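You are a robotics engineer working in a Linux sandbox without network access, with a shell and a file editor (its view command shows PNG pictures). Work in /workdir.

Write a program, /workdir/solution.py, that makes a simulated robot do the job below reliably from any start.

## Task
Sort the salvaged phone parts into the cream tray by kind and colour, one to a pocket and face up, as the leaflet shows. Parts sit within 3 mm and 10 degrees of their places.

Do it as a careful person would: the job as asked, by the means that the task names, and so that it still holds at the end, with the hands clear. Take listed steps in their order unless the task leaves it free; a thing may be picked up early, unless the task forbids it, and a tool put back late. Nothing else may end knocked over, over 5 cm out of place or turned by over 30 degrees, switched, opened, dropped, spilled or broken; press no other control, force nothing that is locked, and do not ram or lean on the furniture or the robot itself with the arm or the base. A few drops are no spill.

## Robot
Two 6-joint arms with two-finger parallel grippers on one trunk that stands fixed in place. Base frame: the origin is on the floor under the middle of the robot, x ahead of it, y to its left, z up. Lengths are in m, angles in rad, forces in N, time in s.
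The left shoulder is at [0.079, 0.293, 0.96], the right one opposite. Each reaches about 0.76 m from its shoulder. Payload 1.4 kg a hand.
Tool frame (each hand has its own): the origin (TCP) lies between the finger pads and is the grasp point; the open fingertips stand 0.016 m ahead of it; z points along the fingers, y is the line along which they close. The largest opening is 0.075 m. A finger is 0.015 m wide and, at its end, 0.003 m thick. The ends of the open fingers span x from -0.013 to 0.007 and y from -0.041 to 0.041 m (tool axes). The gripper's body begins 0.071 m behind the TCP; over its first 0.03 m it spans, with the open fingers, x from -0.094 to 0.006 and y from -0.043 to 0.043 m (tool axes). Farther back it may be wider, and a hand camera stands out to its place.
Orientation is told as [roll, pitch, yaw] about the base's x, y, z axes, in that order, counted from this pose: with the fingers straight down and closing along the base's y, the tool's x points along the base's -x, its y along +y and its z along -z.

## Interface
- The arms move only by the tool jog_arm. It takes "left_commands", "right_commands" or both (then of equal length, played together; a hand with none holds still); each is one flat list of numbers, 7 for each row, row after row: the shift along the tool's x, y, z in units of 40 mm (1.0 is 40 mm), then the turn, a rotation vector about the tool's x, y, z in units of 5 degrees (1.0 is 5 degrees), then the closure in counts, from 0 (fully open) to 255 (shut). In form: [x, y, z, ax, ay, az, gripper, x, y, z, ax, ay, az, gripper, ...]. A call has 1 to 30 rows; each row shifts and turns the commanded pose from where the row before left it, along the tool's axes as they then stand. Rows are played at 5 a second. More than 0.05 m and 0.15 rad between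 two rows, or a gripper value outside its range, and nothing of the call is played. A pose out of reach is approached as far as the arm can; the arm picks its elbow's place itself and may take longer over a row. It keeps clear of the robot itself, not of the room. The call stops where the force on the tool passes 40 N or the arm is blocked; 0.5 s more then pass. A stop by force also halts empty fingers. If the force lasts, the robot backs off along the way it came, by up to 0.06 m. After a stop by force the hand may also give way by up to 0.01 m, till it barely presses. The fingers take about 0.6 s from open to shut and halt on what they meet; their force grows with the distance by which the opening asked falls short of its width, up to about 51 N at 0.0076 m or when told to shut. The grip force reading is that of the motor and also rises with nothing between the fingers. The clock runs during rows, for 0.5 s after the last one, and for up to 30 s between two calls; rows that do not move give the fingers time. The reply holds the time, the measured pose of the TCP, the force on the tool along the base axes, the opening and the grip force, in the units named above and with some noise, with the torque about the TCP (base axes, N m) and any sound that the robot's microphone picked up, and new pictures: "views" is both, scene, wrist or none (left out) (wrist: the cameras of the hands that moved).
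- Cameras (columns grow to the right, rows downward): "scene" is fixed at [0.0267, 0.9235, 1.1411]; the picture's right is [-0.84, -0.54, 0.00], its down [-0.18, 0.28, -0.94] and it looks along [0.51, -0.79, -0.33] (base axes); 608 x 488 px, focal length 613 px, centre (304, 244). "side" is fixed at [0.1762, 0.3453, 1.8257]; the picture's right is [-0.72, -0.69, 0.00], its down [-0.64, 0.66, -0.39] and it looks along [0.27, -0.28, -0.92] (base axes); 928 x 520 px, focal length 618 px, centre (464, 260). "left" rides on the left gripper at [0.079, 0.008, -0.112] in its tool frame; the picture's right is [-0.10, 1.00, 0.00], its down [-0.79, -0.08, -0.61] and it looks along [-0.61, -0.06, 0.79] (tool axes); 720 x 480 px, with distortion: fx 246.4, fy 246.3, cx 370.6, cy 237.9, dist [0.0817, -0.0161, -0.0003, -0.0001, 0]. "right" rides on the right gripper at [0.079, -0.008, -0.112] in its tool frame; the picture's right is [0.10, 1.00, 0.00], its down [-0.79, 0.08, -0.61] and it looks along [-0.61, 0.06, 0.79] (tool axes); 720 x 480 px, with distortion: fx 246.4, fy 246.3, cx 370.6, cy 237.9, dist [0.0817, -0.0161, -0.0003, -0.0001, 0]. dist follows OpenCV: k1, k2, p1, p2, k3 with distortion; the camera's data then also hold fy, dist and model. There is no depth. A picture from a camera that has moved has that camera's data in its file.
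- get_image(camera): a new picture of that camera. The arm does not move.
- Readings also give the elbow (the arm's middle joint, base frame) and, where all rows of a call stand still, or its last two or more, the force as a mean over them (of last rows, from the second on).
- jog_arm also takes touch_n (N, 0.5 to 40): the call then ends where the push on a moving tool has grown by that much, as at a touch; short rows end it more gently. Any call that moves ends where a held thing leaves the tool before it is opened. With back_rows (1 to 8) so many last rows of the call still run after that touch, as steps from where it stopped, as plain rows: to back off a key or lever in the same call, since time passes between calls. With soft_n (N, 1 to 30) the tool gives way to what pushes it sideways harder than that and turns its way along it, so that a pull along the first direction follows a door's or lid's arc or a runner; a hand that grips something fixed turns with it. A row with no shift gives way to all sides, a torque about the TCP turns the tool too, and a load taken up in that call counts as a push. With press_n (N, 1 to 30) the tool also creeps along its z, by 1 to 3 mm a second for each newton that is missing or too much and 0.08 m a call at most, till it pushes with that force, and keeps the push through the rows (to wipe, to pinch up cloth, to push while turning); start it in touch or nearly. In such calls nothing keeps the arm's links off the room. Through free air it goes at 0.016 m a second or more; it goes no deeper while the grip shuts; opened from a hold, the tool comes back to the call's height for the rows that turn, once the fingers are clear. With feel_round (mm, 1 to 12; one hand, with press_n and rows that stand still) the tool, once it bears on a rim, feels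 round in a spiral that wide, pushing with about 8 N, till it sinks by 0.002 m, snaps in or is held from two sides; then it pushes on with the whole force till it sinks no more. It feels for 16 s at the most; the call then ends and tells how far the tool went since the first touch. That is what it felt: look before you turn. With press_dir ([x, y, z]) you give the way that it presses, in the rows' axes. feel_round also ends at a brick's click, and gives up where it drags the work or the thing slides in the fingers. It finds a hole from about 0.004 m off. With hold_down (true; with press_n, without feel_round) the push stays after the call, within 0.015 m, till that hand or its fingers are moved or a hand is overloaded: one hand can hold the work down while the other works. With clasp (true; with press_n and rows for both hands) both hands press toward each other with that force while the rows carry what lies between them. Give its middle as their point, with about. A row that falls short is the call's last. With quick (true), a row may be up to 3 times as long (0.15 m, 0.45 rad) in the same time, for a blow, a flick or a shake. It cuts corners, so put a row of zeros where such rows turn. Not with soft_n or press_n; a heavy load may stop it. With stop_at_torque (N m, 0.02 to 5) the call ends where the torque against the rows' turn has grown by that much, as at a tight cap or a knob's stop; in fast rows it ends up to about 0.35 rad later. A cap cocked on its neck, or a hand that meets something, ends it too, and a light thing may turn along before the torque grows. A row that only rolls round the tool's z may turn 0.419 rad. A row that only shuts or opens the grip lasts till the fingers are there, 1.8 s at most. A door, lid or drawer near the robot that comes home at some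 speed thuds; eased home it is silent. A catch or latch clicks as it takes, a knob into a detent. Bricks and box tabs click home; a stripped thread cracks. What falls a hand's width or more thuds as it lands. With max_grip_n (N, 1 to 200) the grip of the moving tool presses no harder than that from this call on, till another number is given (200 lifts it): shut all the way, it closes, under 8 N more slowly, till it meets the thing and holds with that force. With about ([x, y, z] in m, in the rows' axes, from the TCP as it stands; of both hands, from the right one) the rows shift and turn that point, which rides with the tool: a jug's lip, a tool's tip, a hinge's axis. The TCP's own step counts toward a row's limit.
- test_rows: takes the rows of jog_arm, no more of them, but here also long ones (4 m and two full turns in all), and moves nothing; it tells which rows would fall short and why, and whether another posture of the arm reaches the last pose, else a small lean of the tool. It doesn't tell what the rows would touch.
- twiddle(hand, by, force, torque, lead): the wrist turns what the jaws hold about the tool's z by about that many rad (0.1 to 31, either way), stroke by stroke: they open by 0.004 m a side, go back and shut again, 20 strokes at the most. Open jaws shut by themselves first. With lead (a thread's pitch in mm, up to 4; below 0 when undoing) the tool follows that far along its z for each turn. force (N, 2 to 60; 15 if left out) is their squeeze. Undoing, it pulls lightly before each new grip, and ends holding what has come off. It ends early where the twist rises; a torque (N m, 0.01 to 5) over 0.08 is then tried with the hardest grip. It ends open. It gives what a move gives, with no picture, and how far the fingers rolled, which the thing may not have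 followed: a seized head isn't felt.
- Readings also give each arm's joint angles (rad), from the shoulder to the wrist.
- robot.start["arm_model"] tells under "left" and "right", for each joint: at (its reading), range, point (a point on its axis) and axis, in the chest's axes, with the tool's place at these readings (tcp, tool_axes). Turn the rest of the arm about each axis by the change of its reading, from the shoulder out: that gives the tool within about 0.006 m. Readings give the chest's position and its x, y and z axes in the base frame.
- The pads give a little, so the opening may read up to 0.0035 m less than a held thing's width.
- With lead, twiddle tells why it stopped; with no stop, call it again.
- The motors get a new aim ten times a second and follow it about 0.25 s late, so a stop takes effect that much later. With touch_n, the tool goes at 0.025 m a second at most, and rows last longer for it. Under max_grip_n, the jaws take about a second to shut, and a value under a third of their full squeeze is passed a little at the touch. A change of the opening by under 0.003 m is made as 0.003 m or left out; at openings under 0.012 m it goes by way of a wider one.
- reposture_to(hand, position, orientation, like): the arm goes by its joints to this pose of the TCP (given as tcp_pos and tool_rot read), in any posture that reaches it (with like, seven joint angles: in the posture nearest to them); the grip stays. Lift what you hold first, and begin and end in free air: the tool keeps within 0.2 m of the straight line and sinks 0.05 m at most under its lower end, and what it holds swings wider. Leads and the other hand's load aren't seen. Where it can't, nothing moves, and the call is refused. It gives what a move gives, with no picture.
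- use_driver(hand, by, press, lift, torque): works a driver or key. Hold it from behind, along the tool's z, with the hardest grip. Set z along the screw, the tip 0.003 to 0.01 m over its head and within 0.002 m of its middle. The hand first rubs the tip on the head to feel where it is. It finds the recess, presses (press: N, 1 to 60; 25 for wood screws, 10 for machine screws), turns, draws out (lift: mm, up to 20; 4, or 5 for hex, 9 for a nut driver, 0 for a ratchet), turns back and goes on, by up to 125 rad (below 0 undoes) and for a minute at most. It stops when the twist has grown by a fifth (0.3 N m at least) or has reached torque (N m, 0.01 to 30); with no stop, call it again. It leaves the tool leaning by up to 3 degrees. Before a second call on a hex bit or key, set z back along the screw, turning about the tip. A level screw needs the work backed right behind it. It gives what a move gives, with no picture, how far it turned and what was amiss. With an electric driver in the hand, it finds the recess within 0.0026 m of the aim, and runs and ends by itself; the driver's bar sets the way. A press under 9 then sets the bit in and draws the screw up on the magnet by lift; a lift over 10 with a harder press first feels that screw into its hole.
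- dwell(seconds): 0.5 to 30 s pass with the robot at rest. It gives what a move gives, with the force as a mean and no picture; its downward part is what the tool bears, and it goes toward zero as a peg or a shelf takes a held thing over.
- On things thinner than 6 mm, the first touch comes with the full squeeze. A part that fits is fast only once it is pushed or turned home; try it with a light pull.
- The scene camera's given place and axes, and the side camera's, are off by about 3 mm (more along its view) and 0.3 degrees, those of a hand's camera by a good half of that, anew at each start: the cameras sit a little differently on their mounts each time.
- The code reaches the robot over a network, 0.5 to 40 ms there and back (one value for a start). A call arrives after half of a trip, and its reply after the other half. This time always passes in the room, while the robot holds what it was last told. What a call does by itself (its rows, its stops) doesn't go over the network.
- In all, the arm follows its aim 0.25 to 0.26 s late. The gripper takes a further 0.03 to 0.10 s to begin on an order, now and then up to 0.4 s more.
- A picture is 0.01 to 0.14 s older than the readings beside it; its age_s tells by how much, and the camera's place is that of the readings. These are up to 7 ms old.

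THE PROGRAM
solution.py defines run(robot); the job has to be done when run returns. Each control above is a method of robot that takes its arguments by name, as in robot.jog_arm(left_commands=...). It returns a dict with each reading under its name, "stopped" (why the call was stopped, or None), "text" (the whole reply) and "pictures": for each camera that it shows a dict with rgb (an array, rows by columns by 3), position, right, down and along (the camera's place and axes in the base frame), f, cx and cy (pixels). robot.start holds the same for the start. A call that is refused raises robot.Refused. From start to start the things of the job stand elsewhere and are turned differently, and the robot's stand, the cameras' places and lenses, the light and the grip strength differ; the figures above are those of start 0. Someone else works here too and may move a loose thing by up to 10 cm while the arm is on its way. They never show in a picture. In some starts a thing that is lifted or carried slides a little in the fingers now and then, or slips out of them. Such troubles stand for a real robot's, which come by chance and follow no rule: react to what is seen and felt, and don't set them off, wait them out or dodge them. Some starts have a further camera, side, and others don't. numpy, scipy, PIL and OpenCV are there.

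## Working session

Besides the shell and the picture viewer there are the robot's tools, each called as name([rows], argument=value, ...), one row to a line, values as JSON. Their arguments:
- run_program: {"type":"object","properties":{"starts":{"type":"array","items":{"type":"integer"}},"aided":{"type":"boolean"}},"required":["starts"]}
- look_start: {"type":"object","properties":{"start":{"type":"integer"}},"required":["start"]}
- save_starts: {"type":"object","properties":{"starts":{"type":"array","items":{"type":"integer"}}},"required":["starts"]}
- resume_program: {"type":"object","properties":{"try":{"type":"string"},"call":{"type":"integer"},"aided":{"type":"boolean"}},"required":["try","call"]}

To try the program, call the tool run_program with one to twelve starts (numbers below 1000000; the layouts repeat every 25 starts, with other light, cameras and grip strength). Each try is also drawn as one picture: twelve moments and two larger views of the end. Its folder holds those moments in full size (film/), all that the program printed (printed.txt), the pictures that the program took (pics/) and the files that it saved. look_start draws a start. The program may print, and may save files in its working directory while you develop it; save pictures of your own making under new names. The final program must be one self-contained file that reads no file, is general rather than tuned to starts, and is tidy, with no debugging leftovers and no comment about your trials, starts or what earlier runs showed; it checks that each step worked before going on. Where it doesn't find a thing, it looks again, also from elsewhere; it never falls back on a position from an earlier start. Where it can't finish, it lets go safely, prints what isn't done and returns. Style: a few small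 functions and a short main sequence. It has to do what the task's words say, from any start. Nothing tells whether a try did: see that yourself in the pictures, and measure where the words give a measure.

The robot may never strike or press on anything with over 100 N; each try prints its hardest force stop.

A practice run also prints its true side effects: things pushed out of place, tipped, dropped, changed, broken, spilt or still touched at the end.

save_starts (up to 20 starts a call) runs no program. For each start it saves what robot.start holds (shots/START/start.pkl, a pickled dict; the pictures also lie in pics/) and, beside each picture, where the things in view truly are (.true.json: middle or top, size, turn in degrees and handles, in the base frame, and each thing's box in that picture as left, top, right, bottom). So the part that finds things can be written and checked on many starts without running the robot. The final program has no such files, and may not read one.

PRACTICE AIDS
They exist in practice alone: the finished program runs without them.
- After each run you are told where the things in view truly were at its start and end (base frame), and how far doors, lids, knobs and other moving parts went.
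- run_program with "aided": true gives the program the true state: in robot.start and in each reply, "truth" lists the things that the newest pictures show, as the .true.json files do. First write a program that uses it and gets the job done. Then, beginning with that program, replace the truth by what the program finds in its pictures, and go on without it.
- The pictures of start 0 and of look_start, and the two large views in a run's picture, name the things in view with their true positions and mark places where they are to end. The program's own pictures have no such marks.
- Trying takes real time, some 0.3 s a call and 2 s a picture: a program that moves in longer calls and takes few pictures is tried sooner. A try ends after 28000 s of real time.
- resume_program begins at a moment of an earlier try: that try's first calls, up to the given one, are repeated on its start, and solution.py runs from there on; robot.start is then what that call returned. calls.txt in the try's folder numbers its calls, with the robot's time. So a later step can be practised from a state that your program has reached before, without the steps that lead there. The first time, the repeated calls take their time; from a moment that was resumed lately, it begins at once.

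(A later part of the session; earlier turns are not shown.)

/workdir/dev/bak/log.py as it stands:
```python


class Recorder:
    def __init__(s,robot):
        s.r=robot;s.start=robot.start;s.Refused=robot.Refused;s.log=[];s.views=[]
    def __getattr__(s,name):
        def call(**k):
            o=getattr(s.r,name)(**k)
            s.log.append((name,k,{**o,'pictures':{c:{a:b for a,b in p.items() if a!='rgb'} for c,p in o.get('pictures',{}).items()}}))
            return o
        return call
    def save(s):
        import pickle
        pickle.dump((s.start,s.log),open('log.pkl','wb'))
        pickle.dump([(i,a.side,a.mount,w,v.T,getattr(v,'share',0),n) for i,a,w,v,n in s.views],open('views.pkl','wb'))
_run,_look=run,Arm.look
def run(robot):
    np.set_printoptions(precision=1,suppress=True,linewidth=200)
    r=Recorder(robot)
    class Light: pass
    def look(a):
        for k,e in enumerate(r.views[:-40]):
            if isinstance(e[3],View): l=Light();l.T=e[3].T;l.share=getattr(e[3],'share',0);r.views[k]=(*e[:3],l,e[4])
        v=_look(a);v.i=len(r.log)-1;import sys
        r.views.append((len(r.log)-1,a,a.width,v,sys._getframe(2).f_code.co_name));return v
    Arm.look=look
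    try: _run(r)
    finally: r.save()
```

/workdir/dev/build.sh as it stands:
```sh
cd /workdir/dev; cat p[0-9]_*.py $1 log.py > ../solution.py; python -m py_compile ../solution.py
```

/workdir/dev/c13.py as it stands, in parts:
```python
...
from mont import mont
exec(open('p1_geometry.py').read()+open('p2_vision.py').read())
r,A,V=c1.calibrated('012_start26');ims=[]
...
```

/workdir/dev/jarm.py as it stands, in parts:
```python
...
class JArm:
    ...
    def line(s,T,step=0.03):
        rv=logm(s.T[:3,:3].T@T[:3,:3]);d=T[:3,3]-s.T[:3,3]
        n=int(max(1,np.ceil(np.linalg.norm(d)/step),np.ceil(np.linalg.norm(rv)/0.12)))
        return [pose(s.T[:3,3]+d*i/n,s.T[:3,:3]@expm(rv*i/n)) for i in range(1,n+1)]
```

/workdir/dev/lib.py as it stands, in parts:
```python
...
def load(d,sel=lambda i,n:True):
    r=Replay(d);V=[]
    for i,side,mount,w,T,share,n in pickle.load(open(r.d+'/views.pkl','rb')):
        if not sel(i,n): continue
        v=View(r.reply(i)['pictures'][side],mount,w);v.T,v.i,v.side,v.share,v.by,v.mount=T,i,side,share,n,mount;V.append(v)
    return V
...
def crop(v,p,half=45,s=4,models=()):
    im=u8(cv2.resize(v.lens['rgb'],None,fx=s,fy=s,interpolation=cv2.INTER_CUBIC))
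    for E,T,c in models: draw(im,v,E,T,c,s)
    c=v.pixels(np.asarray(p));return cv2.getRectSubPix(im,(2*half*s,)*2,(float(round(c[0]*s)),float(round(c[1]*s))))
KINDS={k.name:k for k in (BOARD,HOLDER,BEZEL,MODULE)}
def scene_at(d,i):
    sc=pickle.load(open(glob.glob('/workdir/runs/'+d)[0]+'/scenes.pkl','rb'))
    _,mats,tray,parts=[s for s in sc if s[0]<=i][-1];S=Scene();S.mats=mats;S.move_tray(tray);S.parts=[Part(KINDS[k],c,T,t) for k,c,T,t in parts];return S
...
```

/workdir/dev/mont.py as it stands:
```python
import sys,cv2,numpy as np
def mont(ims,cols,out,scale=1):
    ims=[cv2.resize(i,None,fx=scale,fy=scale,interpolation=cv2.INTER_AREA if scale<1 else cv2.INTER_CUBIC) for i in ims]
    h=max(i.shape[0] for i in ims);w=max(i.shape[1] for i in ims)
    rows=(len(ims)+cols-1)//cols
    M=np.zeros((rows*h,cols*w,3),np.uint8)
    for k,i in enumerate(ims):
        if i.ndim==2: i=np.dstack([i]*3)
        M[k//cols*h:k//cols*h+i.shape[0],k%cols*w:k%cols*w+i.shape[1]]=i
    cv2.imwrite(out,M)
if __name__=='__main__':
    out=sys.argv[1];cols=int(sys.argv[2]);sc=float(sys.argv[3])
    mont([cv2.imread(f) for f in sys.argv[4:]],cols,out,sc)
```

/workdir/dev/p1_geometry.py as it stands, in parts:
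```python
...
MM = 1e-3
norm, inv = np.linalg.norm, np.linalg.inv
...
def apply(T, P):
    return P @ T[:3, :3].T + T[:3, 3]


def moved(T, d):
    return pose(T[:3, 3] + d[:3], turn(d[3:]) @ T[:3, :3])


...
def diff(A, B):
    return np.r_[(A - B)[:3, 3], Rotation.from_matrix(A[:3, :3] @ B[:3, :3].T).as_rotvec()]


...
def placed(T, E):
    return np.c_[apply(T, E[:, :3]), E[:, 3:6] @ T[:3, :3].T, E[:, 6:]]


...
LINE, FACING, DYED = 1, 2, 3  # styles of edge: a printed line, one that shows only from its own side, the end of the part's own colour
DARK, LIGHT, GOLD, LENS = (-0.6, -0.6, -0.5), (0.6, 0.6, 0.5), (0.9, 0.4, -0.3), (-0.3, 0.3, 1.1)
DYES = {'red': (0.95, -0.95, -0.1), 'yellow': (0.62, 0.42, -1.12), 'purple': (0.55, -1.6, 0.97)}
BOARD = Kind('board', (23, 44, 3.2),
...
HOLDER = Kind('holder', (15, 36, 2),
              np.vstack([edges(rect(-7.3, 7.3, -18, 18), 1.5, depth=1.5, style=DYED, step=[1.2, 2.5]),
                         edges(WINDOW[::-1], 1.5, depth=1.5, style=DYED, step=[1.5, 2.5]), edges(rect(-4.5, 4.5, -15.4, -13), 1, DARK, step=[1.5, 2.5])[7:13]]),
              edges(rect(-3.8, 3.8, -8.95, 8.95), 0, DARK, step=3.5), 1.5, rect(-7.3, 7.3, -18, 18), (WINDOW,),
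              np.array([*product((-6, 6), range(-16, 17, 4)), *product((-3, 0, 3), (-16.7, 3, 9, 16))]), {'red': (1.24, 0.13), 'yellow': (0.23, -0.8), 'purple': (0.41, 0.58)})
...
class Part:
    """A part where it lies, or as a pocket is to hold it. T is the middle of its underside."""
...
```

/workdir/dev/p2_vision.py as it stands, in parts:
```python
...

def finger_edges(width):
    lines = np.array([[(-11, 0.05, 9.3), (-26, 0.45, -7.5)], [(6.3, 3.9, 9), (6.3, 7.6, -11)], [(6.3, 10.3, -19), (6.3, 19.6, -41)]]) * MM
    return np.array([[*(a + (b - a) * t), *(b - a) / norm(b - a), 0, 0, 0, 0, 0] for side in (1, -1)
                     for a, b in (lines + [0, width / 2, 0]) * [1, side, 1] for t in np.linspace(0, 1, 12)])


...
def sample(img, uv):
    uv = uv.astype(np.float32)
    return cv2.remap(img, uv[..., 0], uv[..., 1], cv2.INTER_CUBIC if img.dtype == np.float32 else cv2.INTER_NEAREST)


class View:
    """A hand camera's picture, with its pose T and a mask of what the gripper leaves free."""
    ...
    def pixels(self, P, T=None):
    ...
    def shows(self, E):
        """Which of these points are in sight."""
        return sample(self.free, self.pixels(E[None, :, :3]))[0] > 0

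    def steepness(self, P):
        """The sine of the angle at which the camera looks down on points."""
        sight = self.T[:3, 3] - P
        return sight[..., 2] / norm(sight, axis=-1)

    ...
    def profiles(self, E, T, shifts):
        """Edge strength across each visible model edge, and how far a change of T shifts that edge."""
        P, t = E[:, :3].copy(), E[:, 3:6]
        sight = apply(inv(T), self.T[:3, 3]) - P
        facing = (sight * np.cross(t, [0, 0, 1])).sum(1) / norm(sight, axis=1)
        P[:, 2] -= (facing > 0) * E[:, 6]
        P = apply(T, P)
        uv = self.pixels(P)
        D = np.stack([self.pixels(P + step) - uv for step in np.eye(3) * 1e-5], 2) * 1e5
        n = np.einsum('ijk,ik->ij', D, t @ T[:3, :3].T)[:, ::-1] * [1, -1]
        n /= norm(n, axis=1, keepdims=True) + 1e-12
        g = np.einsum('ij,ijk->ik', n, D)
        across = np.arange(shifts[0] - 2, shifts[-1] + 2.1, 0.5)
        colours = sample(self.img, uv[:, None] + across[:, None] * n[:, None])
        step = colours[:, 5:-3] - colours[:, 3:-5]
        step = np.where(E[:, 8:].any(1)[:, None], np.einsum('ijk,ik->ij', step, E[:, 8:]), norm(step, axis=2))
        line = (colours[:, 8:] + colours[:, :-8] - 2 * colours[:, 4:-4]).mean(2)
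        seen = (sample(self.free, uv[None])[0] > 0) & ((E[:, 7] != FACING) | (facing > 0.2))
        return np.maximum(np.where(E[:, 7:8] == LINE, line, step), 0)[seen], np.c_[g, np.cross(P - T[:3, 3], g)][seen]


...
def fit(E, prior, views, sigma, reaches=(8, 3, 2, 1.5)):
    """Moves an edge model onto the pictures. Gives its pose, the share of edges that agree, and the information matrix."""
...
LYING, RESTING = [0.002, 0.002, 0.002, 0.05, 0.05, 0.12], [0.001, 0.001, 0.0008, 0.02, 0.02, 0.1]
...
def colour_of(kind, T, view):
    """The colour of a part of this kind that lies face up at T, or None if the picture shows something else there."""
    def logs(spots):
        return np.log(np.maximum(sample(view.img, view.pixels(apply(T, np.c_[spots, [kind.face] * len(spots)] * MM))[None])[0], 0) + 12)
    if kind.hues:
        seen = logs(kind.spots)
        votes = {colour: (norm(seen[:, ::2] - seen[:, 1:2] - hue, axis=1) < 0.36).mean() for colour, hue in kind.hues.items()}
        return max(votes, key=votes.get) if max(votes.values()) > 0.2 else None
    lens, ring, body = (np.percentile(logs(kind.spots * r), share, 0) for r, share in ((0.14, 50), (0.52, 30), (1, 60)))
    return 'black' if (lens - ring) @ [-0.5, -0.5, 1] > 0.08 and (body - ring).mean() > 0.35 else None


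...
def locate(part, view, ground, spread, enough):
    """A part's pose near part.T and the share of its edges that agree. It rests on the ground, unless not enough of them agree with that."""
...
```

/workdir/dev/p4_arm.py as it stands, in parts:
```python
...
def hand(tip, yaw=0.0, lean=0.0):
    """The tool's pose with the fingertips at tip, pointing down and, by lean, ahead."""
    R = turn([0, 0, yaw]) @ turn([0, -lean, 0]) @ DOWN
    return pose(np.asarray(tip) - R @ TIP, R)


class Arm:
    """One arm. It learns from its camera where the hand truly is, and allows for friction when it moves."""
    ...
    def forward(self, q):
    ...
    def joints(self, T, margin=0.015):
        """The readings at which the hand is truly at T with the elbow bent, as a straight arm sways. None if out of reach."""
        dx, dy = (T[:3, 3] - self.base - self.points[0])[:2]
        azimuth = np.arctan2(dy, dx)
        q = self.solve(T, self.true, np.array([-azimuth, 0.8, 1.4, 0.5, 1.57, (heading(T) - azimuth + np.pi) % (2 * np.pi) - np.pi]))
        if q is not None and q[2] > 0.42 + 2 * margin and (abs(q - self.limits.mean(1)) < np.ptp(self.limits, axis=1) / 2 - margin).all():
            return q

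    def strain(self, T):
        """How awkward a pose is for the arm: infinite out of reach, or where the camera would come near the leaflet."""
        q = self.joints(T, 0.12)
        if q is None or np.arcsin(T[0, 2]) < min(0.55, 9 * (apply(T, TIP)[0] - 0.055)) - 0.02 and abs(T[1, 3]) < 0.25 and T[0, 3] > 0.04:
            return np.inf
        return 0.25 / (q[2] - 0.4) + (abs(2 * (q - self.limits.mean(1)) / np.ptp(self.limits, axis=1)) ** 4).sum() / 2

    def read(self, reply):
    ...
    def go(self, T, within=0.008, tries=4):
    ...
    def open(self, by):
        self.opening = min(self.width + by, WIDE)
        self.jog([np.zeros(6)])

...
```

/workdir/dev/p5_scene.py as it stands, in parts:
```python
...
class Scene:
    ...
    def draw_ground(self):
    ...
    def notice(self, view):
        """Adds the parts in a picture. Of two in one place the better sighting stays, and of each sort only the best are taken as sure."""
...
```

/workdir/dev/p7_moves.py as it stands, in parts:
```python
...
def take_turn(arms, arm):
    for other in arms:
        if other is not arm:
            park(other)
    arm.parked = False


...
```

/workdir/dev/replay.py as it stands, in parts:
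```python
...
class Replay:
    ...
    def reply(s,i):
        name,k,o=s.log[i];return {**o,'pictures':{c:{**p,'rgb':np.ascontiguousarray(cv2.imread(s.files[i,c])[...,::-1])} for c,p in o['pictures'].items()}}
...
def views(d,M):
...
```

View /workdir/dev/m1.png

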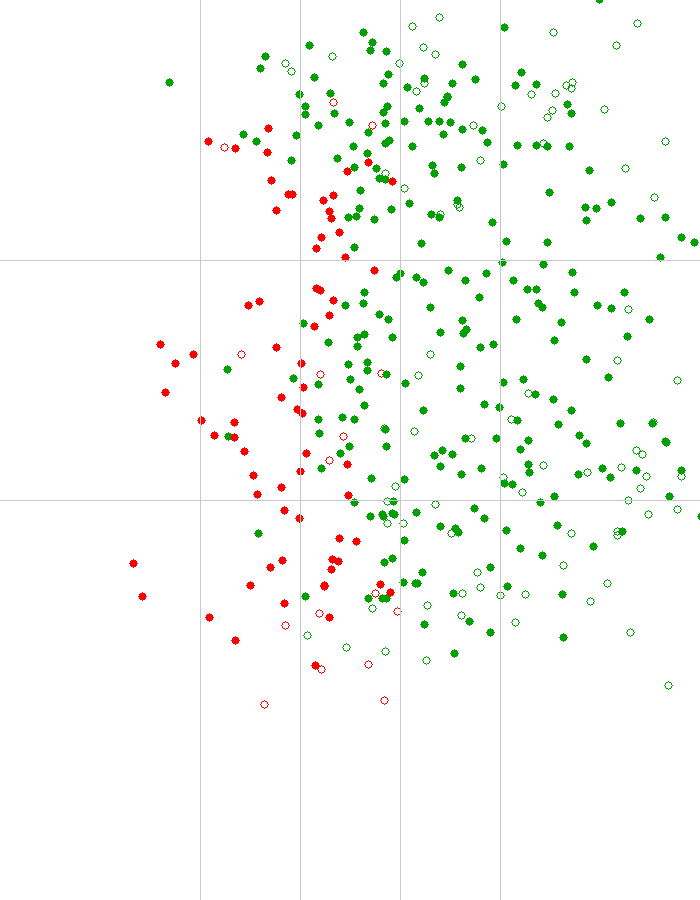

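```bash
cd /workdir/dev; cat > x_reach.py <<'E'

def run(robot):
    arms=[Arm(robot,s) for s in ('left','right')]
    out=[]
    for arm in arms:
        take_turn(arms,arm)
        arm.errors[13]=-0.5
        arm.go(hand(arm.base+[0.38,0.15*arm.sign,0.80],0,0.1),0.01)
        for yaw,lean in product(range(-176,180,30),(-32,-22,-12,0,16,27,36,43)):
            H=hand(arm.base+[.2,.06,.72],np.radians(yaw),np.radians(lean))
            s=arm.strain(H)
            if s>5: continue
            q=arm.joints(H);B=arm.forward(q)[0]
            path=[arm.forward(p)[0] for p in np.linspace(arm.aim,q,7)]
            steps=[diff(inv(a)@b,np.eye(4))/([0.04]*3+[np.radians(5)]*3) for a,b in zip(path,path[1:])]
            try: r=robot.test_rows(**{arm.side+'_commands':[float(v) for st in steps for v in (*st,0)]});t=r['text']
            except robot.Refused as e: t='REFUSED '+str(e)
            if 'short' not in t: print(arm.side,yaw,lean,round(s,2),t[:30])
    print(r)
E
sh build.sh x_reach.py
```

```text
(no output)
```

run_program(starts=[12])

```text
start 12: the program ran to its end; ended at 19 s after 99 calls; force stops 0; side effects: none; picture: runs/025_start12/film.png
truly, at the start (base frame, m): charge port board middle [0.454, -0.273, 0.732], turned 77.0 degrees; charge port board middle [0.519, -0.275, 0.732], turned -108.0 degrees; charge port board middle [0.485, 0.446, 0.732], turned 99.0 degrees; charge port board middle [0.547, 0.444, 0.732], turned 99.0 degrees; charge port board middle [0.486, 0.354, 0.732], turned -86.0 degrees; charge port board middle [0.362, 0.45, 0.732], turned -98.0 degrees; dual sim holder middle [0.393, -0.179, 0.731], turned -93.0 degrees; dual sim holder middle [0.46, -0.181, 0.731], turned 90.0 degrees; dual sim holder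 middle [0.392, -0.273, 0.731], turned 86.0 degrees; dual sim holder middle [0.303, 0.452, 0.731], turned -113.0 degrees; dual sim holder middle [0.523, -0.182, 0.731], turned -102.0 degrees; dual sim holder middle [0.542, 0.352, 0.731], turned 73.0 degrees; camera bezel middle [0.275, -0.178, 0.731], turned -109.0 degrees; camera module middle [0.209, 0.06, 0.724], turned -116.0 degrees; camera bezel middle [0.268, -0.27, 0.731], turned -79.0 degrees; camera module middle [0.541, -0.146, 0.727], turned 117.0 degrees
truly, at the end (base frame, m): charge port board middle [0.454, -0.273, 0.732], turned 77.0 degrees; charge port board middle [0.519, -0.275, 0.732], turned -108.0 degrees; charge port board middle [0.485, 0.446, 0.732], turned 99.0 degrees; charge port board middle [0.547, 0.444, 0.732], turned 99.0 degrees; charge port board middle [0.486, 0.354, 0.732], turned -86.0 degrees; charge port board middle [0.362, 0.45, 0.732], turned -98.0 degrees; dual sim holder middle [0.393, -0.179, 0.731], turned -93.0 degrees; dual sim holder middle [0.46, -0.181, 0.731], turned 90.0 degrees; dual sim holder middle [0.392, -0.273, 0.731], turned 86.0 degrees; dual sim holder middle [0.303, 0.452, 0.731], turned -113.0 degrees; dual sim holder middle [0.523, -0.182, 0.731], turned -102.0 degrees; dual sim holder middle [0.542, 0.352, 0.731], turned 73.0 degrees; camera bezel middle [0.275, -0.178, 0.731], turned -109.0 degrees; camera module middle [0.209, 0.06, 0.724], turned -116.0 degrees; camera bezel middle [0.268, -0.27, 0.731], turned -79.0 degrees; camera module middle [0.541, -0.146, 0.727], turned 117.0 degrees
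left -86 -32 0.43 every row is in reach
left -56 -32 0.49 every row is in reach
left -56 -22 0.3 every row is in reach
left -26 -32 0.39 every row is in reach
left -26 -22 0.26 every row is in reach
left 4 -32 0.25 every row is in reach
left 4 -22 0.2 every row is in reach
left 34 -32 0.21 every row is in reach
left 34 -22 0.22 every row is in reach
left 64 -32 0.42 every row is in reach
right -56 -32 0.5 every row is in reach
right -56 -22 0.53 every row is in reach
right -26 -32 0.31 every row is in reach
right -26 -22 0.3 every row is in reach
right 4 -32 0.64 every row is in reach
right 4 -22 0.41 every row is in reach
right 34 -22 0.89 every row is in reach
{'stopped': None, 'text': "right hand would fall short: row 5, 6 (row 5: the arm would meet the robot's body; short by 0.01 m and 0.07 rad; no clear posture reaches the last pose from here)", 'right hand would fall short': "row 5, 6 (row 5: the arm would meet the robot's body; short by 0.01 m and 0.07 rad; no clear posture reaches the last pose from here)", 'pictures': {}}
```

```bash
cd /workdir/dev; cat > l4.py <<'E'
from lib import *
G=np.stack(np.meshgrid(np.linspace(-.095,.095,30),np.linspace(-.15,.15,40),0),-1).reshape(-1,3)
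rows=[]
def white(V):
    W={}
    for v in V:
        ok=v.shows(G)
        if ok.sum()>500 and (v.share or 0)>.5: c=np.percentile(sample(v.img,v.pixels(G[None]))[0][ok],70,0);W.setdefault(v.side,[]).append(c/c[1])
    return {k:np.median(w,0) for k,w in W.items()}
def add(d,v,k,c,T,s,W):
    kind=KINDS[k]
    if not kind.hues: return
    P=apply(T,np.c_[kind.spots,[kind.face]*len(kind.spots)]*MM)
    if v.shows(P).mean()<.9: return
    rows.append((d,v.i,k,c,s,v.steepness(T[:3,3]),sample(v.img,v.pixels(P[None]))[0],W[v.side],v.img.mean(),norm(v.T[:3,3]-T[:3,3])))
for d in ('021_start26','022_start35','022_start43'):
    locs,_=pickle.load(open('../runs/'+d+'/locs.pkl','rb'));locs=[l for l in locs if l[1] in('board','holder') and l[6]>(.55 if l[1]=='board' else .25)]
    W=white(load(d,lambda i,n:i<60));print(d,W)
    seen=set();L=[]
    for l in locs:
        key=(l[2],*np.rint(l[5][:2,3]*200))
        if sum(key==s for s in L)<4: L.append(key);seen.add(l[0])
    for i in sorted(seen):
        v,=load(d,lambda j,n:j==i)
        for l in locs:
            if l[0]==i: add(d,v,l[1],l[2],l[5],l[6],W)
for s in (29,35,39,43,45,47):
    d='015_start%d'%s;V=load(d);sc=Scene();sc.mats=pickle.load(open(f'det{s}.pkl','rb'))[0];sc.draw_ground();W=white(V);print(d,W)
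    V=[v for v in V if v.T[2,3]<.25]
    for v in V: sc.notice(v)
    for p in sc.parts:
        if p.trust>.3 and p.kind.hues:
            for v in V:
                if v.shows(placed(p.T,p.edges)).mean()>.9 and v.steepness(p.T[:3,3])>.42 and norm(v.T[:3,3]-p.T[:3,3])<.3:
                    T,sh,_=fit(p.edges,p.T,[v],LYING,(5,3,2,1.5));add(d,v,p.kind.name,p.colour,T if sh>.4 else p.T,sh,W)
pickle.dump(rows,open('hues.pkl','wb'));print(len(rows))
E
python l4.py
```

```text
Traceback (most recent call last):
  File "/workdir/dev/l4.py", line 17, in <module>
    locs,_=pickle.load(open('../runs/'+d+'/locs.pkl','rb'));locs=[l for l in locs if l[1] in('board','holder') and l[6]>(.55 if l[1]=='board' else .25)]
                       ~~~~^^^^^^^^^^^^^^^^^^^^^^^^^^^^^^^
FileNotFoundError: [Errno 2] No such file or directory: '../runs/021_start26/locs.pkl'
```

```bash
cd /workdir/dev; sed -i "s/for d in ('021_start26','022_start35','022_start43'):/for d in ('022_start35','022_start43'):/" l4.py; time python l4.py; cat > l5.py <<'E'
import pickle,numpy as np,cv2
rows=pickle.load(open('hues.pkl','rb'))
C={'blue':(255,0,0),'green':(0,170,0),'black':(0,0,0),'red':(0,0,255),'yellow':(0,190,220),'purple':(200,0,200)}
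im=np.full((700,1400,3),255,np.uint8)
for d,i,k,c,s,st,col,W,mean,dist in rows:
    m=np.median(col/W,0);l=np.log(np.maximum(m,0)+12)
    cv2.circle(im,(int(300+(l[0]-l[1])*230),int(350-(l[2]-l[1])*230)),3,C[c],-1 if st>.55 else 1)
    if k=='board': cv2.circle(im,(int(1100+(m[0]-m[1])*7),int(350-(m[2]-m[1])*7)),3,C[c],-1 if st>.55 else 1)
for x in (300,1100): cv2.line(im,(x,0),(x,700),(200,200,200))
cv2.line(im,(0,350),(1400,350),(200,200,200))
cv2.imwrite('m1.png',im)
E
rm -f m1.png; python l5.py
```

```text
022_start35 {'left': array([1.1, 1. , 0.9], dtype=float32), 'right': array([1.1, 1. , 0.9], dtype=float32)}
022_start43 {'left': array([1.1, 1. , 0.9], dtype=float32), 'right': array([1.1, 1. , 0.9], dtype=float32)}
015_start29 {'left': array([1.1, 1. , 0.8], dtype=float32), 'right': array([1.1, 1. , 0.9], dtype=float32)}
015_start35 {'left': array([1.1, 1. , 0.9], dtype=float32), 'right': array([1.1, 1. , 0.9], dtype=float32)}
015_start39 {'left': array([1. , 1. , 0.9], dtype=float32), 'right': array([1. , 1. , 0.9], dtype=float32)}
015_start43 {'left': array([1.1, 1. , 0.9], dtype=float32), 'right': array([1.1, 1. , 0.9], dtype=float32)}
015_start45 {'left': array([1.1, 1. , 0.9], dtype=float32), 'right': array([1.1, 1. , 0.9], dtype=float32)}
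015_start47 {'left': array([1.1, 1. , 0.9], dtype=float32), 'right': array([1.1, 1. , 0.9], dtype=float32)}
439
real	6m35.987s
user	6m23.563s
sys	0m2.470s
```

View /workdir/dev/m1.png

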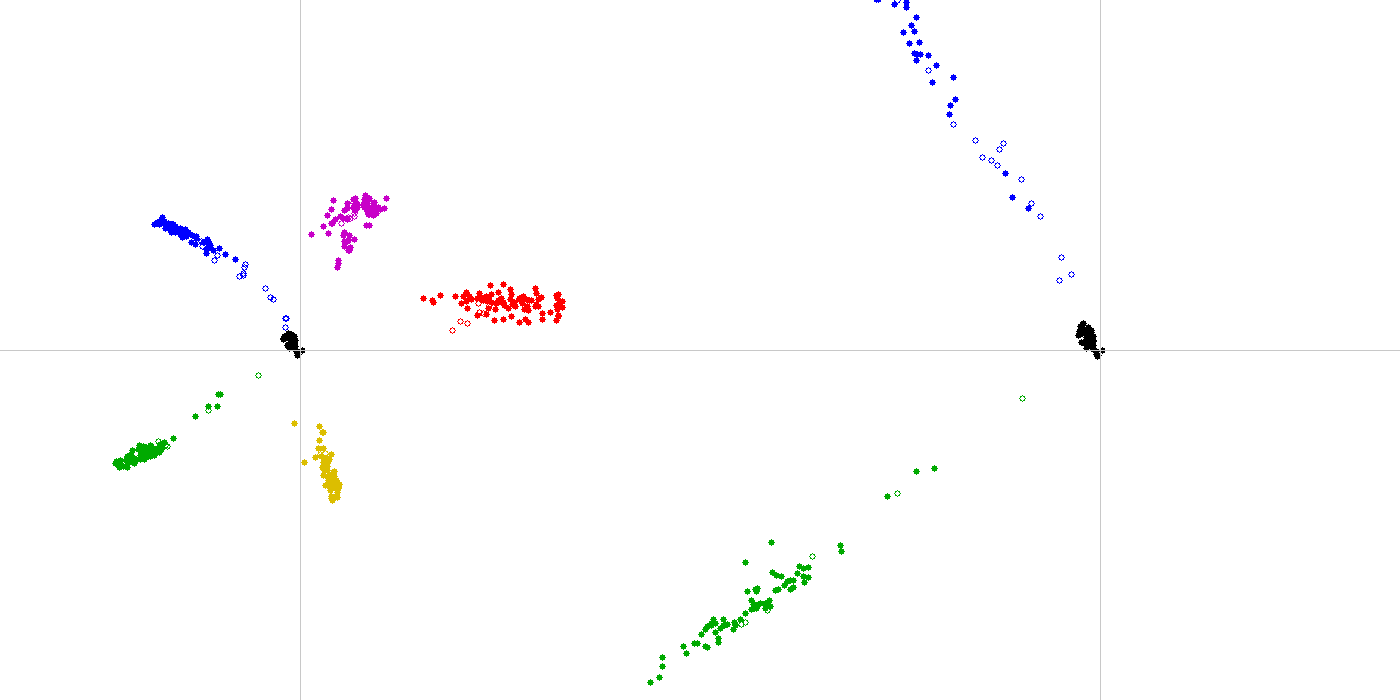

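```bash
cd /workdir/dev; python - <<'E'
import pickle,numpy as np
rows=pickle.load(open('hues.pkl','rb'))
np.set_printoptions(precision=2,suppress=True)
for c in ('red','yellow','purple','blue','green','black'):
    M=np.array([np.median(r[6],0) for r in rows if r[3]==c]);U=M/np.linalg.norm(M,axis=1,keepdims=True);L=np.log(M+12)
    print(c,np.median(U,0),U.std(0),np.percentile(np.linalg.norm(M,axis=1),[0,10,50,90,100]),np.median(L[:,::2]-L[:,1:2],0))
def votes(col,hues,f):
    seen=np.log(np.maximum(col,0)+12);v={c:(np.linalg.norm(seen[:,::2]-seen[:,1:2]-h,axis=1)<f(np.linalg.norm(h))).mean() for c,h in hues.items()}
    return max(v,key=v.get) if max(v.values())>.2 else None
import collections
for H,f in (({'board':{'blue': (-0.46, 0.37), 'green': (-0.6, -0.54), 'black': (0.03, -0.07)},'holder':{'red': (1.24, 0.13), 'yellow': (0.23, -0.8), 'purple': (0.41, 0.58)}},lambda n:.36),
 ({'board':{'blue': (-0.38, 0.3), 'green': (-0.5, -0.48), 'black': (0.02, -0.04)},'holder':{'red': (1.0, 0.1), 'yellow': (0.2, -0.68), 'purple': (0.33, 0.48)}},lambda n:.14+.3*n)):
    print(collections.Counter((r[3],votes(r[6],H[r[2]],f),round(float(r[5]),2)) for r in rows if votes(r[6],H[r[2]],f)!=r[3]))
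E
cat > l6.py <<'E'
from lib import *
import collections
R=[]
for d in ('022_start35','022_start43'):
    locs,hands=pickle.load(open('../runs/'+d+'/locs.pkl','rb'));L=[];rp=Replay(d)
    info={i:(side,mount,w,T) for i,side,mount,w,T,share,n in pickle.load(open(rp.d+'/views.pkl','rb'))}
    def view(i):
        side,mount,w,T=info[i];return (rp.reply(i)['pictures'][side],mount,w,T)
    for l in locs:
        key=(l[2],*np.rint(l[5][:2,3]*200))
        if l[1]=='holder' and sum(key==s for s in L)<3:
            L.append(key);R.append((d,l[0],l[2],'loc',l[3],l[4],l[5],l[6],view(l[0]),scene_at(d,l[0]).ground))
    for i,k,c,g in hands:
        if k=='holder': R.append((d,i,c,'hand',g,0,g,0,view(i),None))
pickle.dump(R,open('holders.pkl','wb'));print(len(R))
E
python l6.py
```

```text
red [0.91 0.27 0.32] [0.03 0.05 0.06] [ 69.12  79.64 104.9  124.63 164.94] [0.98 0.12]
yellow [0.75 0.6  0.28] [0.02 0.01 0.04] [102.69 128.77 161.82 208.92 261.05] [ 0.2  -0.63]
purple [0.59 0.39 0.7 ] [0.04 0.03 0.03] [ 65.9   72.72 110.39 131.24 169.7 ] [0.3  0.49]
blue [0.3  0.51 0.8 ] [0.09 0.02 0.06] [ 54.74  97.57 128.03 161.83 176.1 ] [-0.43  0.38]
green [0.39 0.81 0.43] [0.05 0.03 0.02] [ 83.67  94.48 107.78 127.03 231.94] [-0.61 -0.54]
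black [0.61 0.58 0.54] [0.02 0.01 0.03] [44.95 50.36 57.65 69.59 77.23] [ 0.03 -0.06]
Counter({('blue', 'black', 0.34): 4, ('green', 'black', 0.65): 1, ('green', None, 0.65): 1, ('red', None, 0.38): 1, ('green', 'black', 0.53): 1, ('blue', 'black', 0.39): 1, ('blue', 'black', 0.25): 1, ('blue', 'black', 0.38): 1, ('blue', 'black', 0.24): 1, ('blue', 'black', 0.49): 1, ('blue', 'black', 0.37): 1})
Counter({('green', None, 0.53): 1, ('blue', 'black', 0.39): 1, ('blue', 'black', 0.25): 1, ('blue', 'black', 0.38): 1, ('blue', 'black', 0.24): 1, ('blue', None, 0.49): 1, ('blue', 'black', 0.37): 1})
112
```

```bash
cd /workdir/dev; python - <<'E'
import re
s=open('p1_geometry.py').read()
s=s.replace("DYES = {'red': (0.95, -0.95, -0.1), 'yellow': (0.62, 0.42, -1.12), 'purple': (0.55, -1.6, 0.97)}","DYES = {'red': (0.91, 0.27, 0.32), 'yellow': (0.77, 0.59, 0.24), 'purple': (0.6, 0.39, 0.7)}")
s=s.replace("{'blue': (-0.46, 0.37), 'green': (-0.6, -0.54), 'black': (0.03, -0.07)}","{'blue': (-0.38, 0.3), 'green': (-0.5, -0.48), 'black': (0.02, -0.04)}")
s=s.replace("{'red': (1.24, 0.13), 'yellow': (0.23, -0.8), 'purple': (0.41, 0.58)}","{'red': (1.02, 0.1), 'yellow': (0.21, -0.72), 'purple': (0.34, 0.5)}")
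open('p1_geometry.py','w').write(s)
s=open('p2_vision.py').read()
s=s.replace("""        step = colours[:, 5:-3] - colours[:, 3:-5]
        step = np.where(E[:, 8:].any(1)[:, None], np.einsum('ijk,ik->ij', step, E[:, 8:]), norm(step, axis=2))
""","""        step, outside = colours[:, 5:-3] - colours[:, 3:-5], colours[:, :3].mean(1) + 1
        dye = E[:, 8:] - outside * ((E[:, 8:] * outside).sum(1) / (outside ** 2).sum(1))[:, None]  # blind to shadows on the ground
        contrast = np.where(E[:, 7:8] == DYED, GAIN * dye / (norm(dye, axis=1, keepdims=True) + SOFT), E[:, 8:])
        step = np.where(E[:, 8:].any(1)[:, None], np.einsum('ijk,ik->ij', step, contrast), norm(step, axis=2))
""")
s=s.replace("< 0.36).mean() for colour","< 0.14 + 0.3 * norm(hue)).mean() for colour")
s=s.replace("def finger_edges","GAIN, SOFT = 2.2, 0.05\ndef finger_edges")
open('p2_vision.py','w').write(s)
E
cat > l7.py <<'E'
import lib
from lib import *
R=pickle.load(open('holders.pkl','rb'))
lib.GAIN,lib.SOFT=map(float,sys.argv[1:3])
out=[]
for d,i,c,what,T0,spread,T,s,(pic,mount,w,VT),ground in R:
    v=View(pic,mount,w);v.T=VT;p=Part(HOLDER,c,T0)
    if what=='loc':
        S,sh=locate(p,v,ground,spread,0)
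        f=[locate(Part(HOLDER,c,moved(S,[*o,0,0,0,0])),v,ground,.004,0)[1] for o in((.02,.028),)]
        out.append((c,what,s,sh,max(f)))
        if len(sys.argv)>3: print(d[-2:],i,c,round(s,2),round(sh,2),'false',round(max(f),2),diff(S,T)[[0,1,2,5]]*1e3,round(v.steepness(S[:3,3]),2))
    else:
        v.T=mount;fits=[]
        for spread in (1, 4):
            sigma = np.array([0.001, 0.0005 / spread, 0.001, 0.015, 0.04, 0.015]) * spread
            fits.append(fit(p.edges, T0, [v], sigma, (5 * spread, 5, 3, 2, 1.5)))
        if len(sys.argv)>3: print(d[-2:],i,c,'hand',round(fits[0][1],2),diff(fits[0][0],T0)*1e3,round(fits[1][1],2),diff(fits[1][0],T0)*1e3)
        out.append((c,what,0,fits[0][1],0))
for c in DYES:
    a=np.array([o[2:] for o in out if o[0]==c and o[1]=='loc']);print(c,'old',np.percentile(a[:,0],[0,10,50])*100,'new',np.percentile(a[:,1],[0,10,50])*100,'false',np.percentile(a[:,2],[50,90,100])*100,'hand',np.array([o[3] for o in out if o[0]==c and o[1]=='hand'])*100)
E
time python l7.py 2.2 0.05 v
```

```text
35 343 red 0.88 0.76 false 0.04 [ 0.5 -0.  -0.   0.8] 0.65
35 345 red 0.86 0.78 false 0.03 [ 0.1 -0.   0.4 12.7] 0.59
35 384 red 0.78 0.81 false 0.03 [ 0.  -0.  -0.   1.7] 0.69
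35 386 red 0.88 0.78 false 0.09 [ 0.6  0.1  0.1 18. ] 0.6
35 388 red 0.82 0.75 false 0.12 [ 0.   0.   0.4 -2. ] 0.51
35 410 red 0.88 0.88 false 0.06 [ 0.   0.1 -0.   0.1] 0.64
35 413 red 0.78 0.81 false 0.0 [0.  0.2 0.  3.5] 0.51
35 415 red 0.53 0.7 false 0.09 [ 0.   0.2 -0.   6.7] 0.38
35 449 red 0.94 0.94 false 0.08 [ 0.  -0.   0.   0.4] 0.75
35 451 red 0.91 0.9 false 0.12 [ 0.  -0.   0.   1.8] 0.65
35 467 red 0.79 0.82 false 0.06 [ 0.   0.  -0.   2.3] 0.73
35 469 yellow 0.86 0.75 false 0.01 [ 0.2 -0.   0.1 -3.1] 0.6
35 472 yellow 0.82 0.72 false 0.0 [-0.  -0.   0.1  0.9] 0.52
35 484 yellow 0.85 0.83 false 0.0 [ 0.  -0.  -0.  -2.6] 0.61
35 488 yellow 0.89 0.88 false 0.0 [ 0.  -0.  -0.1  0.2] 0.65
35 490 yellow 0.72 0.85 false 0.0 [-0.   0.2  0.  -6.8] 0.54
35 513 yellow 0.61 0.66 false 0.09 [-0.5  0.   0.4  2.9] 0.62
35 674 purple 0.62 0.44 false 0.07 [  1.   -0.2   0.1 -13. ] 0.54
35 676 purple 0.49 0.34 false 0.08 [ 1.2 -0.4  0.2 -3.6] 0.46
35 697 purple 0.88 0.58 false 0.0 [ 0.3  0.3 -0.  -9.5] 0.79
35 700 purple 0.87 0.59 false 0.0 [ 0.4  0.4 -0.2 -8.6] 0.72
35 715 purple 0.72 0.65 false 0.02 [ 0.5  0.1 -0.4 -5.3] 0.78
35 718 purple 0.59 0.53 false 0.02 [ 0.4 -0.1  0.2  4.2] 0.59
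35 720 purple 0.45 0.43 false 0.01 [ 0.8 -0.2  0.  12.6] 0.51
35 738 purple 0.56 0.38 false 0.04 [ 0.1 -0.   0.3  6.3] 0.85
35 741 purple 0.44 0.21 false 0.03 [0.4 0.2 0.3 3.4] 0.81
35 759 purple 0.52 0.32 false 0.04 [ 0.  -0.1  0.  -2.6] 0.9
35 762 purple 0.34 0.13 false 0.02 [0.3 0.2 0.1 5.6] 0.87
35 771 purple 0.51 0.31 false 0.03 [ 0.1 -0.1  0.1 -1.4] 0.9
35 774 purple 0.32 0.12 false 0.02 [0.4 0.1 0.3 3.5] 0.87
35 783 purple 0.49 0.32 false 0.04 [ 0.1 -0.1  0.1 -5.6] 0.9
35 786 purple 0.29 0.1 false 0.01 [  0.6  -0.4   0.  -19.8] 0.87
35 795 purple 0.49 0.3 false 0.02 [ 0.1 -0.1  0.   2.3] 0.9
35 797 purple 0.28 0.1 false 0.01 [ -0.6   0.6   0.1 -21.9] 0.87
35 808 purple 0.27 0.1 false 0.01 [ -0.5   0.5   0.1 -29.1] 0.87
35 1253 red 0.68 0.72 false 0.04 [-0.1 -0.   0.1 -1.7] 0.78
35 1251 yellow 0.61 0.68 false 0.04 [-0.2 -0.1  0.2 -6.8] 0.76
35 1253 red 0.61 0.65 false 0.0 [ 0.   0.  -0.  -0.1] 0.8
35 1251 purple 0.69 0.63 false 0.03 [ 0.2  0.1  0.2 -9.5] 0.83
35 1437 yellow 0.76 0.7 false 0.23 [ 0.4 -0.3 -0.1 17.2] 0.56
35 1440 yellow 0.75 0.69 false 0.2 [ 0.5 -0.3 -0.  -1.9] 0.48
35 1466 purple 0.52 0.32 false 0.02 [0.1 0.  0.2 2.2] 0.9
35 1503 purple 0.32 0.11 false 0.01 [ 0.2 -0.2  0.4 15.3] 0.87
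35 2109 red 0.7 0.73 false 0.04 [-0.  -0.   0.   0.7] 0.78
35 2107 yellow 0.63 0.69 false 0.03 [-0.3 -0.1  0.2  6.3] 0.76
35 2109 red 0.62 0.67 false 0.0 [-0.2  0.   0.3  3.2] 0.8
35 2107 purple 0.72 0.66 false 0.03 [  0.3   0.2  -0.1 -12.1] 0.84
35 2111 yellow 0.65 0.67 false 0.04 [-0.1 -0.1 -0.  -7.7] 0.76
35 2113 red 0.62 0.65 false 0.0 [-0.1  0.   0.2  3.7] 0.78
35 2111 purple 0.72 0.64 false 0.02 [  0.2   0.1   0.1 -18.8] 0.84
35 351 red hand 0.85 [ 0.2 -0.2 -0.   6.7 -7.6 -9. ] 0.86 [ 0.4 -0.2 -0.3 14.  -6.3 -7.8]
35 404 red hand 0.72 [ 0.   0.2 -0.3 -5.2 -0.  -0.2] 0.73 [  0.5   0.1  -1.1 -20.9   3.4  -8.2]
35 435 red hand 0.63 [  2.4  -0.2   0.6   6.1   2.7 -11.5] 0.45 [  3.8   0.1   2.8  -2.4 317.5 -13.6]
35 459 red hand 0.84 [  0.2  -0.2   0.    1.1 -13.7  -1.8] 0.83 [  0.6  -0.1  -0.6  10.7 -10.1   3.6]
35 478 yellow hand 0.71 [ 3.   0.1  2.  -9.3 -2.  16.1] 0.76 [  2.6   0.2   2.7 -53.8  -3.   -3.4]
35 496 yellow hand 0.73 [  1.9  -0.1   0.4   5.7 -33.6  -2.2] 0.76 [  2.3  -0.1  -0.2  32.  -31.6  11.6]
35 684 purple hand 0.28 [  0.1  -0.3   0.2  -0.8 -19.1   1.1] 0.34 [ -0.9  -0.3   1.9 -27.3  51.8  43.7]
35 707 purple hand 0.59 [  0.6  -0.2   0.2  -0.9 -26.7   4.6] 0.6 [  0.5  -0.2   0.4   8.6 -42.2   9.5]
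35 726 purple hand 0.19 [  2.    0.3   1.   -1.3 -15.3   2. ] 0.26 [  4.2   0.1  -2.1 -32.8  50.1  46.3]
35 747 purple hand 0.09 [-0.   0.2 -0.   0.1 -0.1 -0.2] 0.11 [ 2.5  0.3  0.8 -6.8 14.2 -0. ]
43 584 red 0.86 0.81 false 0.06 [ 0.2 -0.   0.2 -5.5] 0.76
43 586 red 0.86 0.76 false 0.06 [ 0.3 -0.   0.1 -2.6] 0.72
43 600 red 0.79 0.84 false 0.05 [ 0.1  0.  -0.2 -0.1] 0.77
43 717 red 0.9 0.84 false 0.09 [ 0.3 -0.   0.2 14.7] 0.71
43 720 red 0.87 0.78 false 0.13 [0.1 0.  0.2 0.5] 0.64
43 738 red 0.9 0.9 false 0.0 [ 0.   0.  -0.  -0.3] 0.75
43 742 red 0.9 0.91 false 0.0 [ 0.   0.   0.  -0.3] 0.74
43 744 red 0.54 0.81 false 0.0 [-0.  -0.2 -0.2 -0.9] 0.67
43 763 red 0.76 0.82 false 0.05 [-0.3 -0.   0.3 -1.1] 0.75
43 767 yellow 0.91 0.84 false 0.01 [ 0.1 -0.   0.1 -4.7] 0.77
43 769 yellow 0.85 0.78 false 0.0 [ 0.2 -0.1 -0.1  4.4] 0.72
43 780 yellow 0.74 0.88 false 0.0 [ 0.  -0.1  0.1  1.1] 0.79
43 783 yellow 0.7 0.88 false 0.0 [ 0.   0.  -0.  -5.3] 0.85
43 787 yellow 0.22 0.65 false 0.0 [-0.  -0.4 -0.4 -3.9] 0.81
43 922 yellow 0.56 0.76 false 0.05 [-0.4  0.1  0.3  0.2] 0.8
43 924 purple 0.62 0.52 false 0.04 [ 0.4 -0.1  0.   2.7] 0.77
43 926 purple 0.57 0.49 false 0.03 [ 0.4 -0.1 -0.   3. ] 0.72
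43 936 purple 0.8 0.67 false 0.0 [-0.  -0.2 -0.   0.6] 0.81
43 939 purple 0.88 0.63 false 0.0 [ 0.   0.7 -0.3 -1.3] 0.78
43 941 purple 0.85 0.59 false 0.0 [-0.   0.6 -0.2  2.8] 0.73
43 957 purple 0.62 0.53 false 0.01 [ 0.1  0.2  0.3 -8.1] 0.78
43 959 purple 0.53 0.41 false 0.02 [ 0.3 -0.1  0.4  1.1] 0.6
43 962 purple 0.43 0.32 false 0.03 [ 1.3 -0.4 -0.1 -2.4] 0.51
43 983 purple 0.51 0.4 false 0.06 [ 0.6  0.   0.2 -5.9] 0.63
43 985 purple 0.59 0.48 false 0.02 [-0.2 -0.   0.3  3.1] 0.83
43 988 purple 0.49 0.4 false 0.03 [ 0.3 -0.   0.  -6.2] 0.81
43 1276 red 0.68 0.78 false 0.05 [-0.1 -0.   0.1  1.8] 0.91
43 1276 red 0.57 0.76 false 0.03 [-0.2  0.   0.6 -4.6] 0.94
43 1274 yellow 0.52 0.75 false 0.06 [-0.3  0.1  0.3 -1.6] 0.88
43 1274 purple 0.61 0.44 false 0.01 [  0.3   0.2  -0.1 -22.2] 0.93
43 1274 purple 0.59 0.4 false 0.05 [  0.4   0.   -0.4 -16.5] 0.94
43 1527 yellow 0.88 0.85 false 0.1 [-0.  -0.   0.2 -0. ] 0.84
43 1530 yellow 0.81 0.81 false 0.1 [ 0.1 -0.   0.   7.2] 0.81
43 1549 yellow 0.39 0.75 false 0.04 [-0.2  0.   0.3 -2.6] 0.86
43 1560 red 0.68 0.78 false 0.04 [-0.1 -0.   0.1  3.3] 0.92
43 1560 red 0.62 0.78 false 0.04 [-0.1  0.   0.3 -2.1] 0.94
43 1558 yellow 0.49 0.73 false 0.05 [ -0.3   0.1   0.3 -10.5] 0.88
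43 1558 purple 0.62 0.44 false 0.02 [  0.2   0.2   0.  -18.4] 0.92
43 1558 purple 0.56 0.37 false 0.07 [  0.2   0.1  -0.  -23.8] 0.94
43 1558 yellow 0.56 0.7 false 0.06 [-0.3 -0.3  0.4  9.9] 0.87
43 1787 red 0.72 0.8 false 0.05 [-0.1 -0.   0.1  0.3] 0.92
43 1787 red 0.65 0.75 false 0.04 [-0.2  0.   0.4 -3.3] 0.93
43 1785 yellow 0.47 0.68 false 0.06 [-0.2 -0.2  0.1  1.1] 0.87
43 592 red hand 0.87 [-0.4 -0.  -0.6  0.2 -5.1  0.5] 0.87 [ 0.1 -0.  -1.3  9.4  0.5  5.7]
43 728 red hand 0.81 [-1.   0.2 -0.8 -6.1 -2.7  2.6] 0.82 [ -1.3   0.2  -0.4 -26.   -6.   -7.4]
43 756 red hand 0.81 [ 1.3 -0.1  0.2  1.1 -2.4  5.1] 0.81 [ 1.4 -0.1 -0.   6.4 -1.7  9.1]
43 774 yellow hand 0.79 [ -1.8   0.1  -1.   18.2 -35.1 -25.2] 0.84 [ -2.5   0.2   0.1  38.7 -49.  -24.5]
43 913 yellow hand 0.73 [  1.5  -0.    0.4  -3.  -23.3  12.8] 0.74 [  1.4  -0.1   0.6  10.7 -28.2  23. ]
43 931 purple hand 0.17 [ -0.8   0.2  -0.6  -0.4 -10.3   1.1] 0.17 [ -0.6   0.1  -0.9   1.3 -57.3   6.2]
43 947 purple hand 0.4 [ 0.5 -0.   0.4  2.7 13.1 -3.4] 0.43 [-0.5 -0.1  2.2 21.3  6.   1.8]
43 972 purple hand 0.39 [-1.5 -0.3 -1.1 -0.8  7.8  4. ] 0.41 [-1.3 -0.3 -1.4 -3.7 23.5 22. ]
43 1537 yellow hand 0.41 [  1.1  -0.1   1.1 -21.9   1.6  35.5] 0.71 [  0.6  -0.2   1.6 -94.2  -2.8  48.7]
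red old [52.6 61.2 77.9] new [65.2 69.9 78.3] false [ 4.4  8.8 13. ] hand [85.4 72.2 63.  83.6 87.  80.9 80.9]
yellow old [21.6 47.3 70.8] new [64.6 67.3 75. ] false [ 4.2 10.1 22.7] hand [71.  73.4 78.6 73.4 40.5]
purple old [27.3 32.1 56.3] new [ 9.5 11.9 40.8] false [2.4 5.1 7.9] hand [27.9 59.5 18.6  9.2 17.1 40.1 38.7]
real	0m32.019s
user	0m30.377s
sys	0m1.088s
```

```bash
cd /workdir/dev; cat > l8.py <<'E'
from lib import *
R=pickle.load(open('holders.pkl','rb'));ims=[]
for d,i,c,what,T0,spread,T,s,(pic,mount,w,VT),ground in R:
    if i in(700,720,741,762,786,747,962,931) and c=='purple':
        v=View(pic,mount,w);v.T=VT if what=='loc' else mount
        ims.append(crop(v,T[:3,3],42,4));cv2.putText(ims[-1],str(i),(3,14),0,.5,(255,255,255))
        print(i,[sample(v.img,v.pixels(apply(T,np.array([[x,y,1.5]])*MM))[None])[0][0].round() for x,y in((0,9),(0,14),(6.3,-8),(-6.3,-8),(10,9),(-10,9),(0,-6))])
mont(ims,4,'m1.png')
E
rm -f m1.png; python l8.py
```

```text
700 [array([69., 42., 85.], dtype=float32), array([68., 43., 84.], dtype=float32), array([80., 58., 85.], dtype=float32), array([81., 65., 84.], dtype=float32), array([144., 142., 132.], dtype=float32), array([148., 145., 135.], dtype=float32), array([144., 142., 130.], dtype=float32)]
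720 [array([85., 54., 98.], dtype=float32), array([84., 52., 97.], dtype=float32), array([67., 61., 93.], dtype=float32), array([55., 50., 76.], dtype=float32), array([ 66.,  80., 107.], dtype=float32), array([ 97., 129., 149.], dtype=float32), array([ 68.,  93., 108.], dtype=float32)]
741 [array([55., 32., 67.], dtype=float32), array([53., 30., 64.], dtype=float32), array([85., 72., 81.], dtype=float32), array([76., 61., 75.], dtype=float32), array([155., 149., 138.], dtype=float32), array([154., 149., 136.], dtype=float32), array([155., 149., 136.], dtype=float32)]
762 [array([33., 17., 42.], dtype=float32), array([32., 16., 39.], dtype=float32), array([74., 62., 69.], dtype=float32), array([58., 47., 52.], dtype=float32), array([149., 143., 131.], dtype=float32), array([146., 141., 129.], dtype=float32), array([146., 141., 128.], dtype=float32)]
786 [array([30., 16., 38.], dtype=float32), array([29., 14., 36.], dtype=float32), array([73., 63., 67.], dtype=float32), array([58., 46., 54.], dtype=float32), array([149., 142., 130.], dtype=float32), array([146., 142., 130.], dtype=float32), array([147., 142., 129.], dtype=float32)]
747 [array([23., 10., 31.], dtype=float32), array([19.,  8., 25.], dtype=float32), array([142., 136., 126.], dtype=float32), array([138., 131., 122.], dtype=float32), array([76., 65., 68.], dtype=float32), array([145., 140., 128.], dtype=float32), array([147., 141., 130.], dtype=float32)]
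962 [array([62., 37., 71.], dtype=float32), array([64., 37., 71.], dtype=float32), array([59., 47., 71.], dtype=float32), array([52., 45., 66.], dtype=float32), array([61., 79., 89.], dtype=float32), array([33., 36., 58.], dtype=float32), array([56., 74., 83.], dtype=float32)]
931 [array([33., 16., 37.], dtype=float32), array([27., 11., 30.], dtype=float32), array([40., 23., 36.], dtype=float32), array([36., 20., 32.], dtype=float32), array([125., 116., 107.], dtype=float32), array([ 96., 103.,  84.], dtype=float32), array([125., 117., 105.], dtype=float32)]
```

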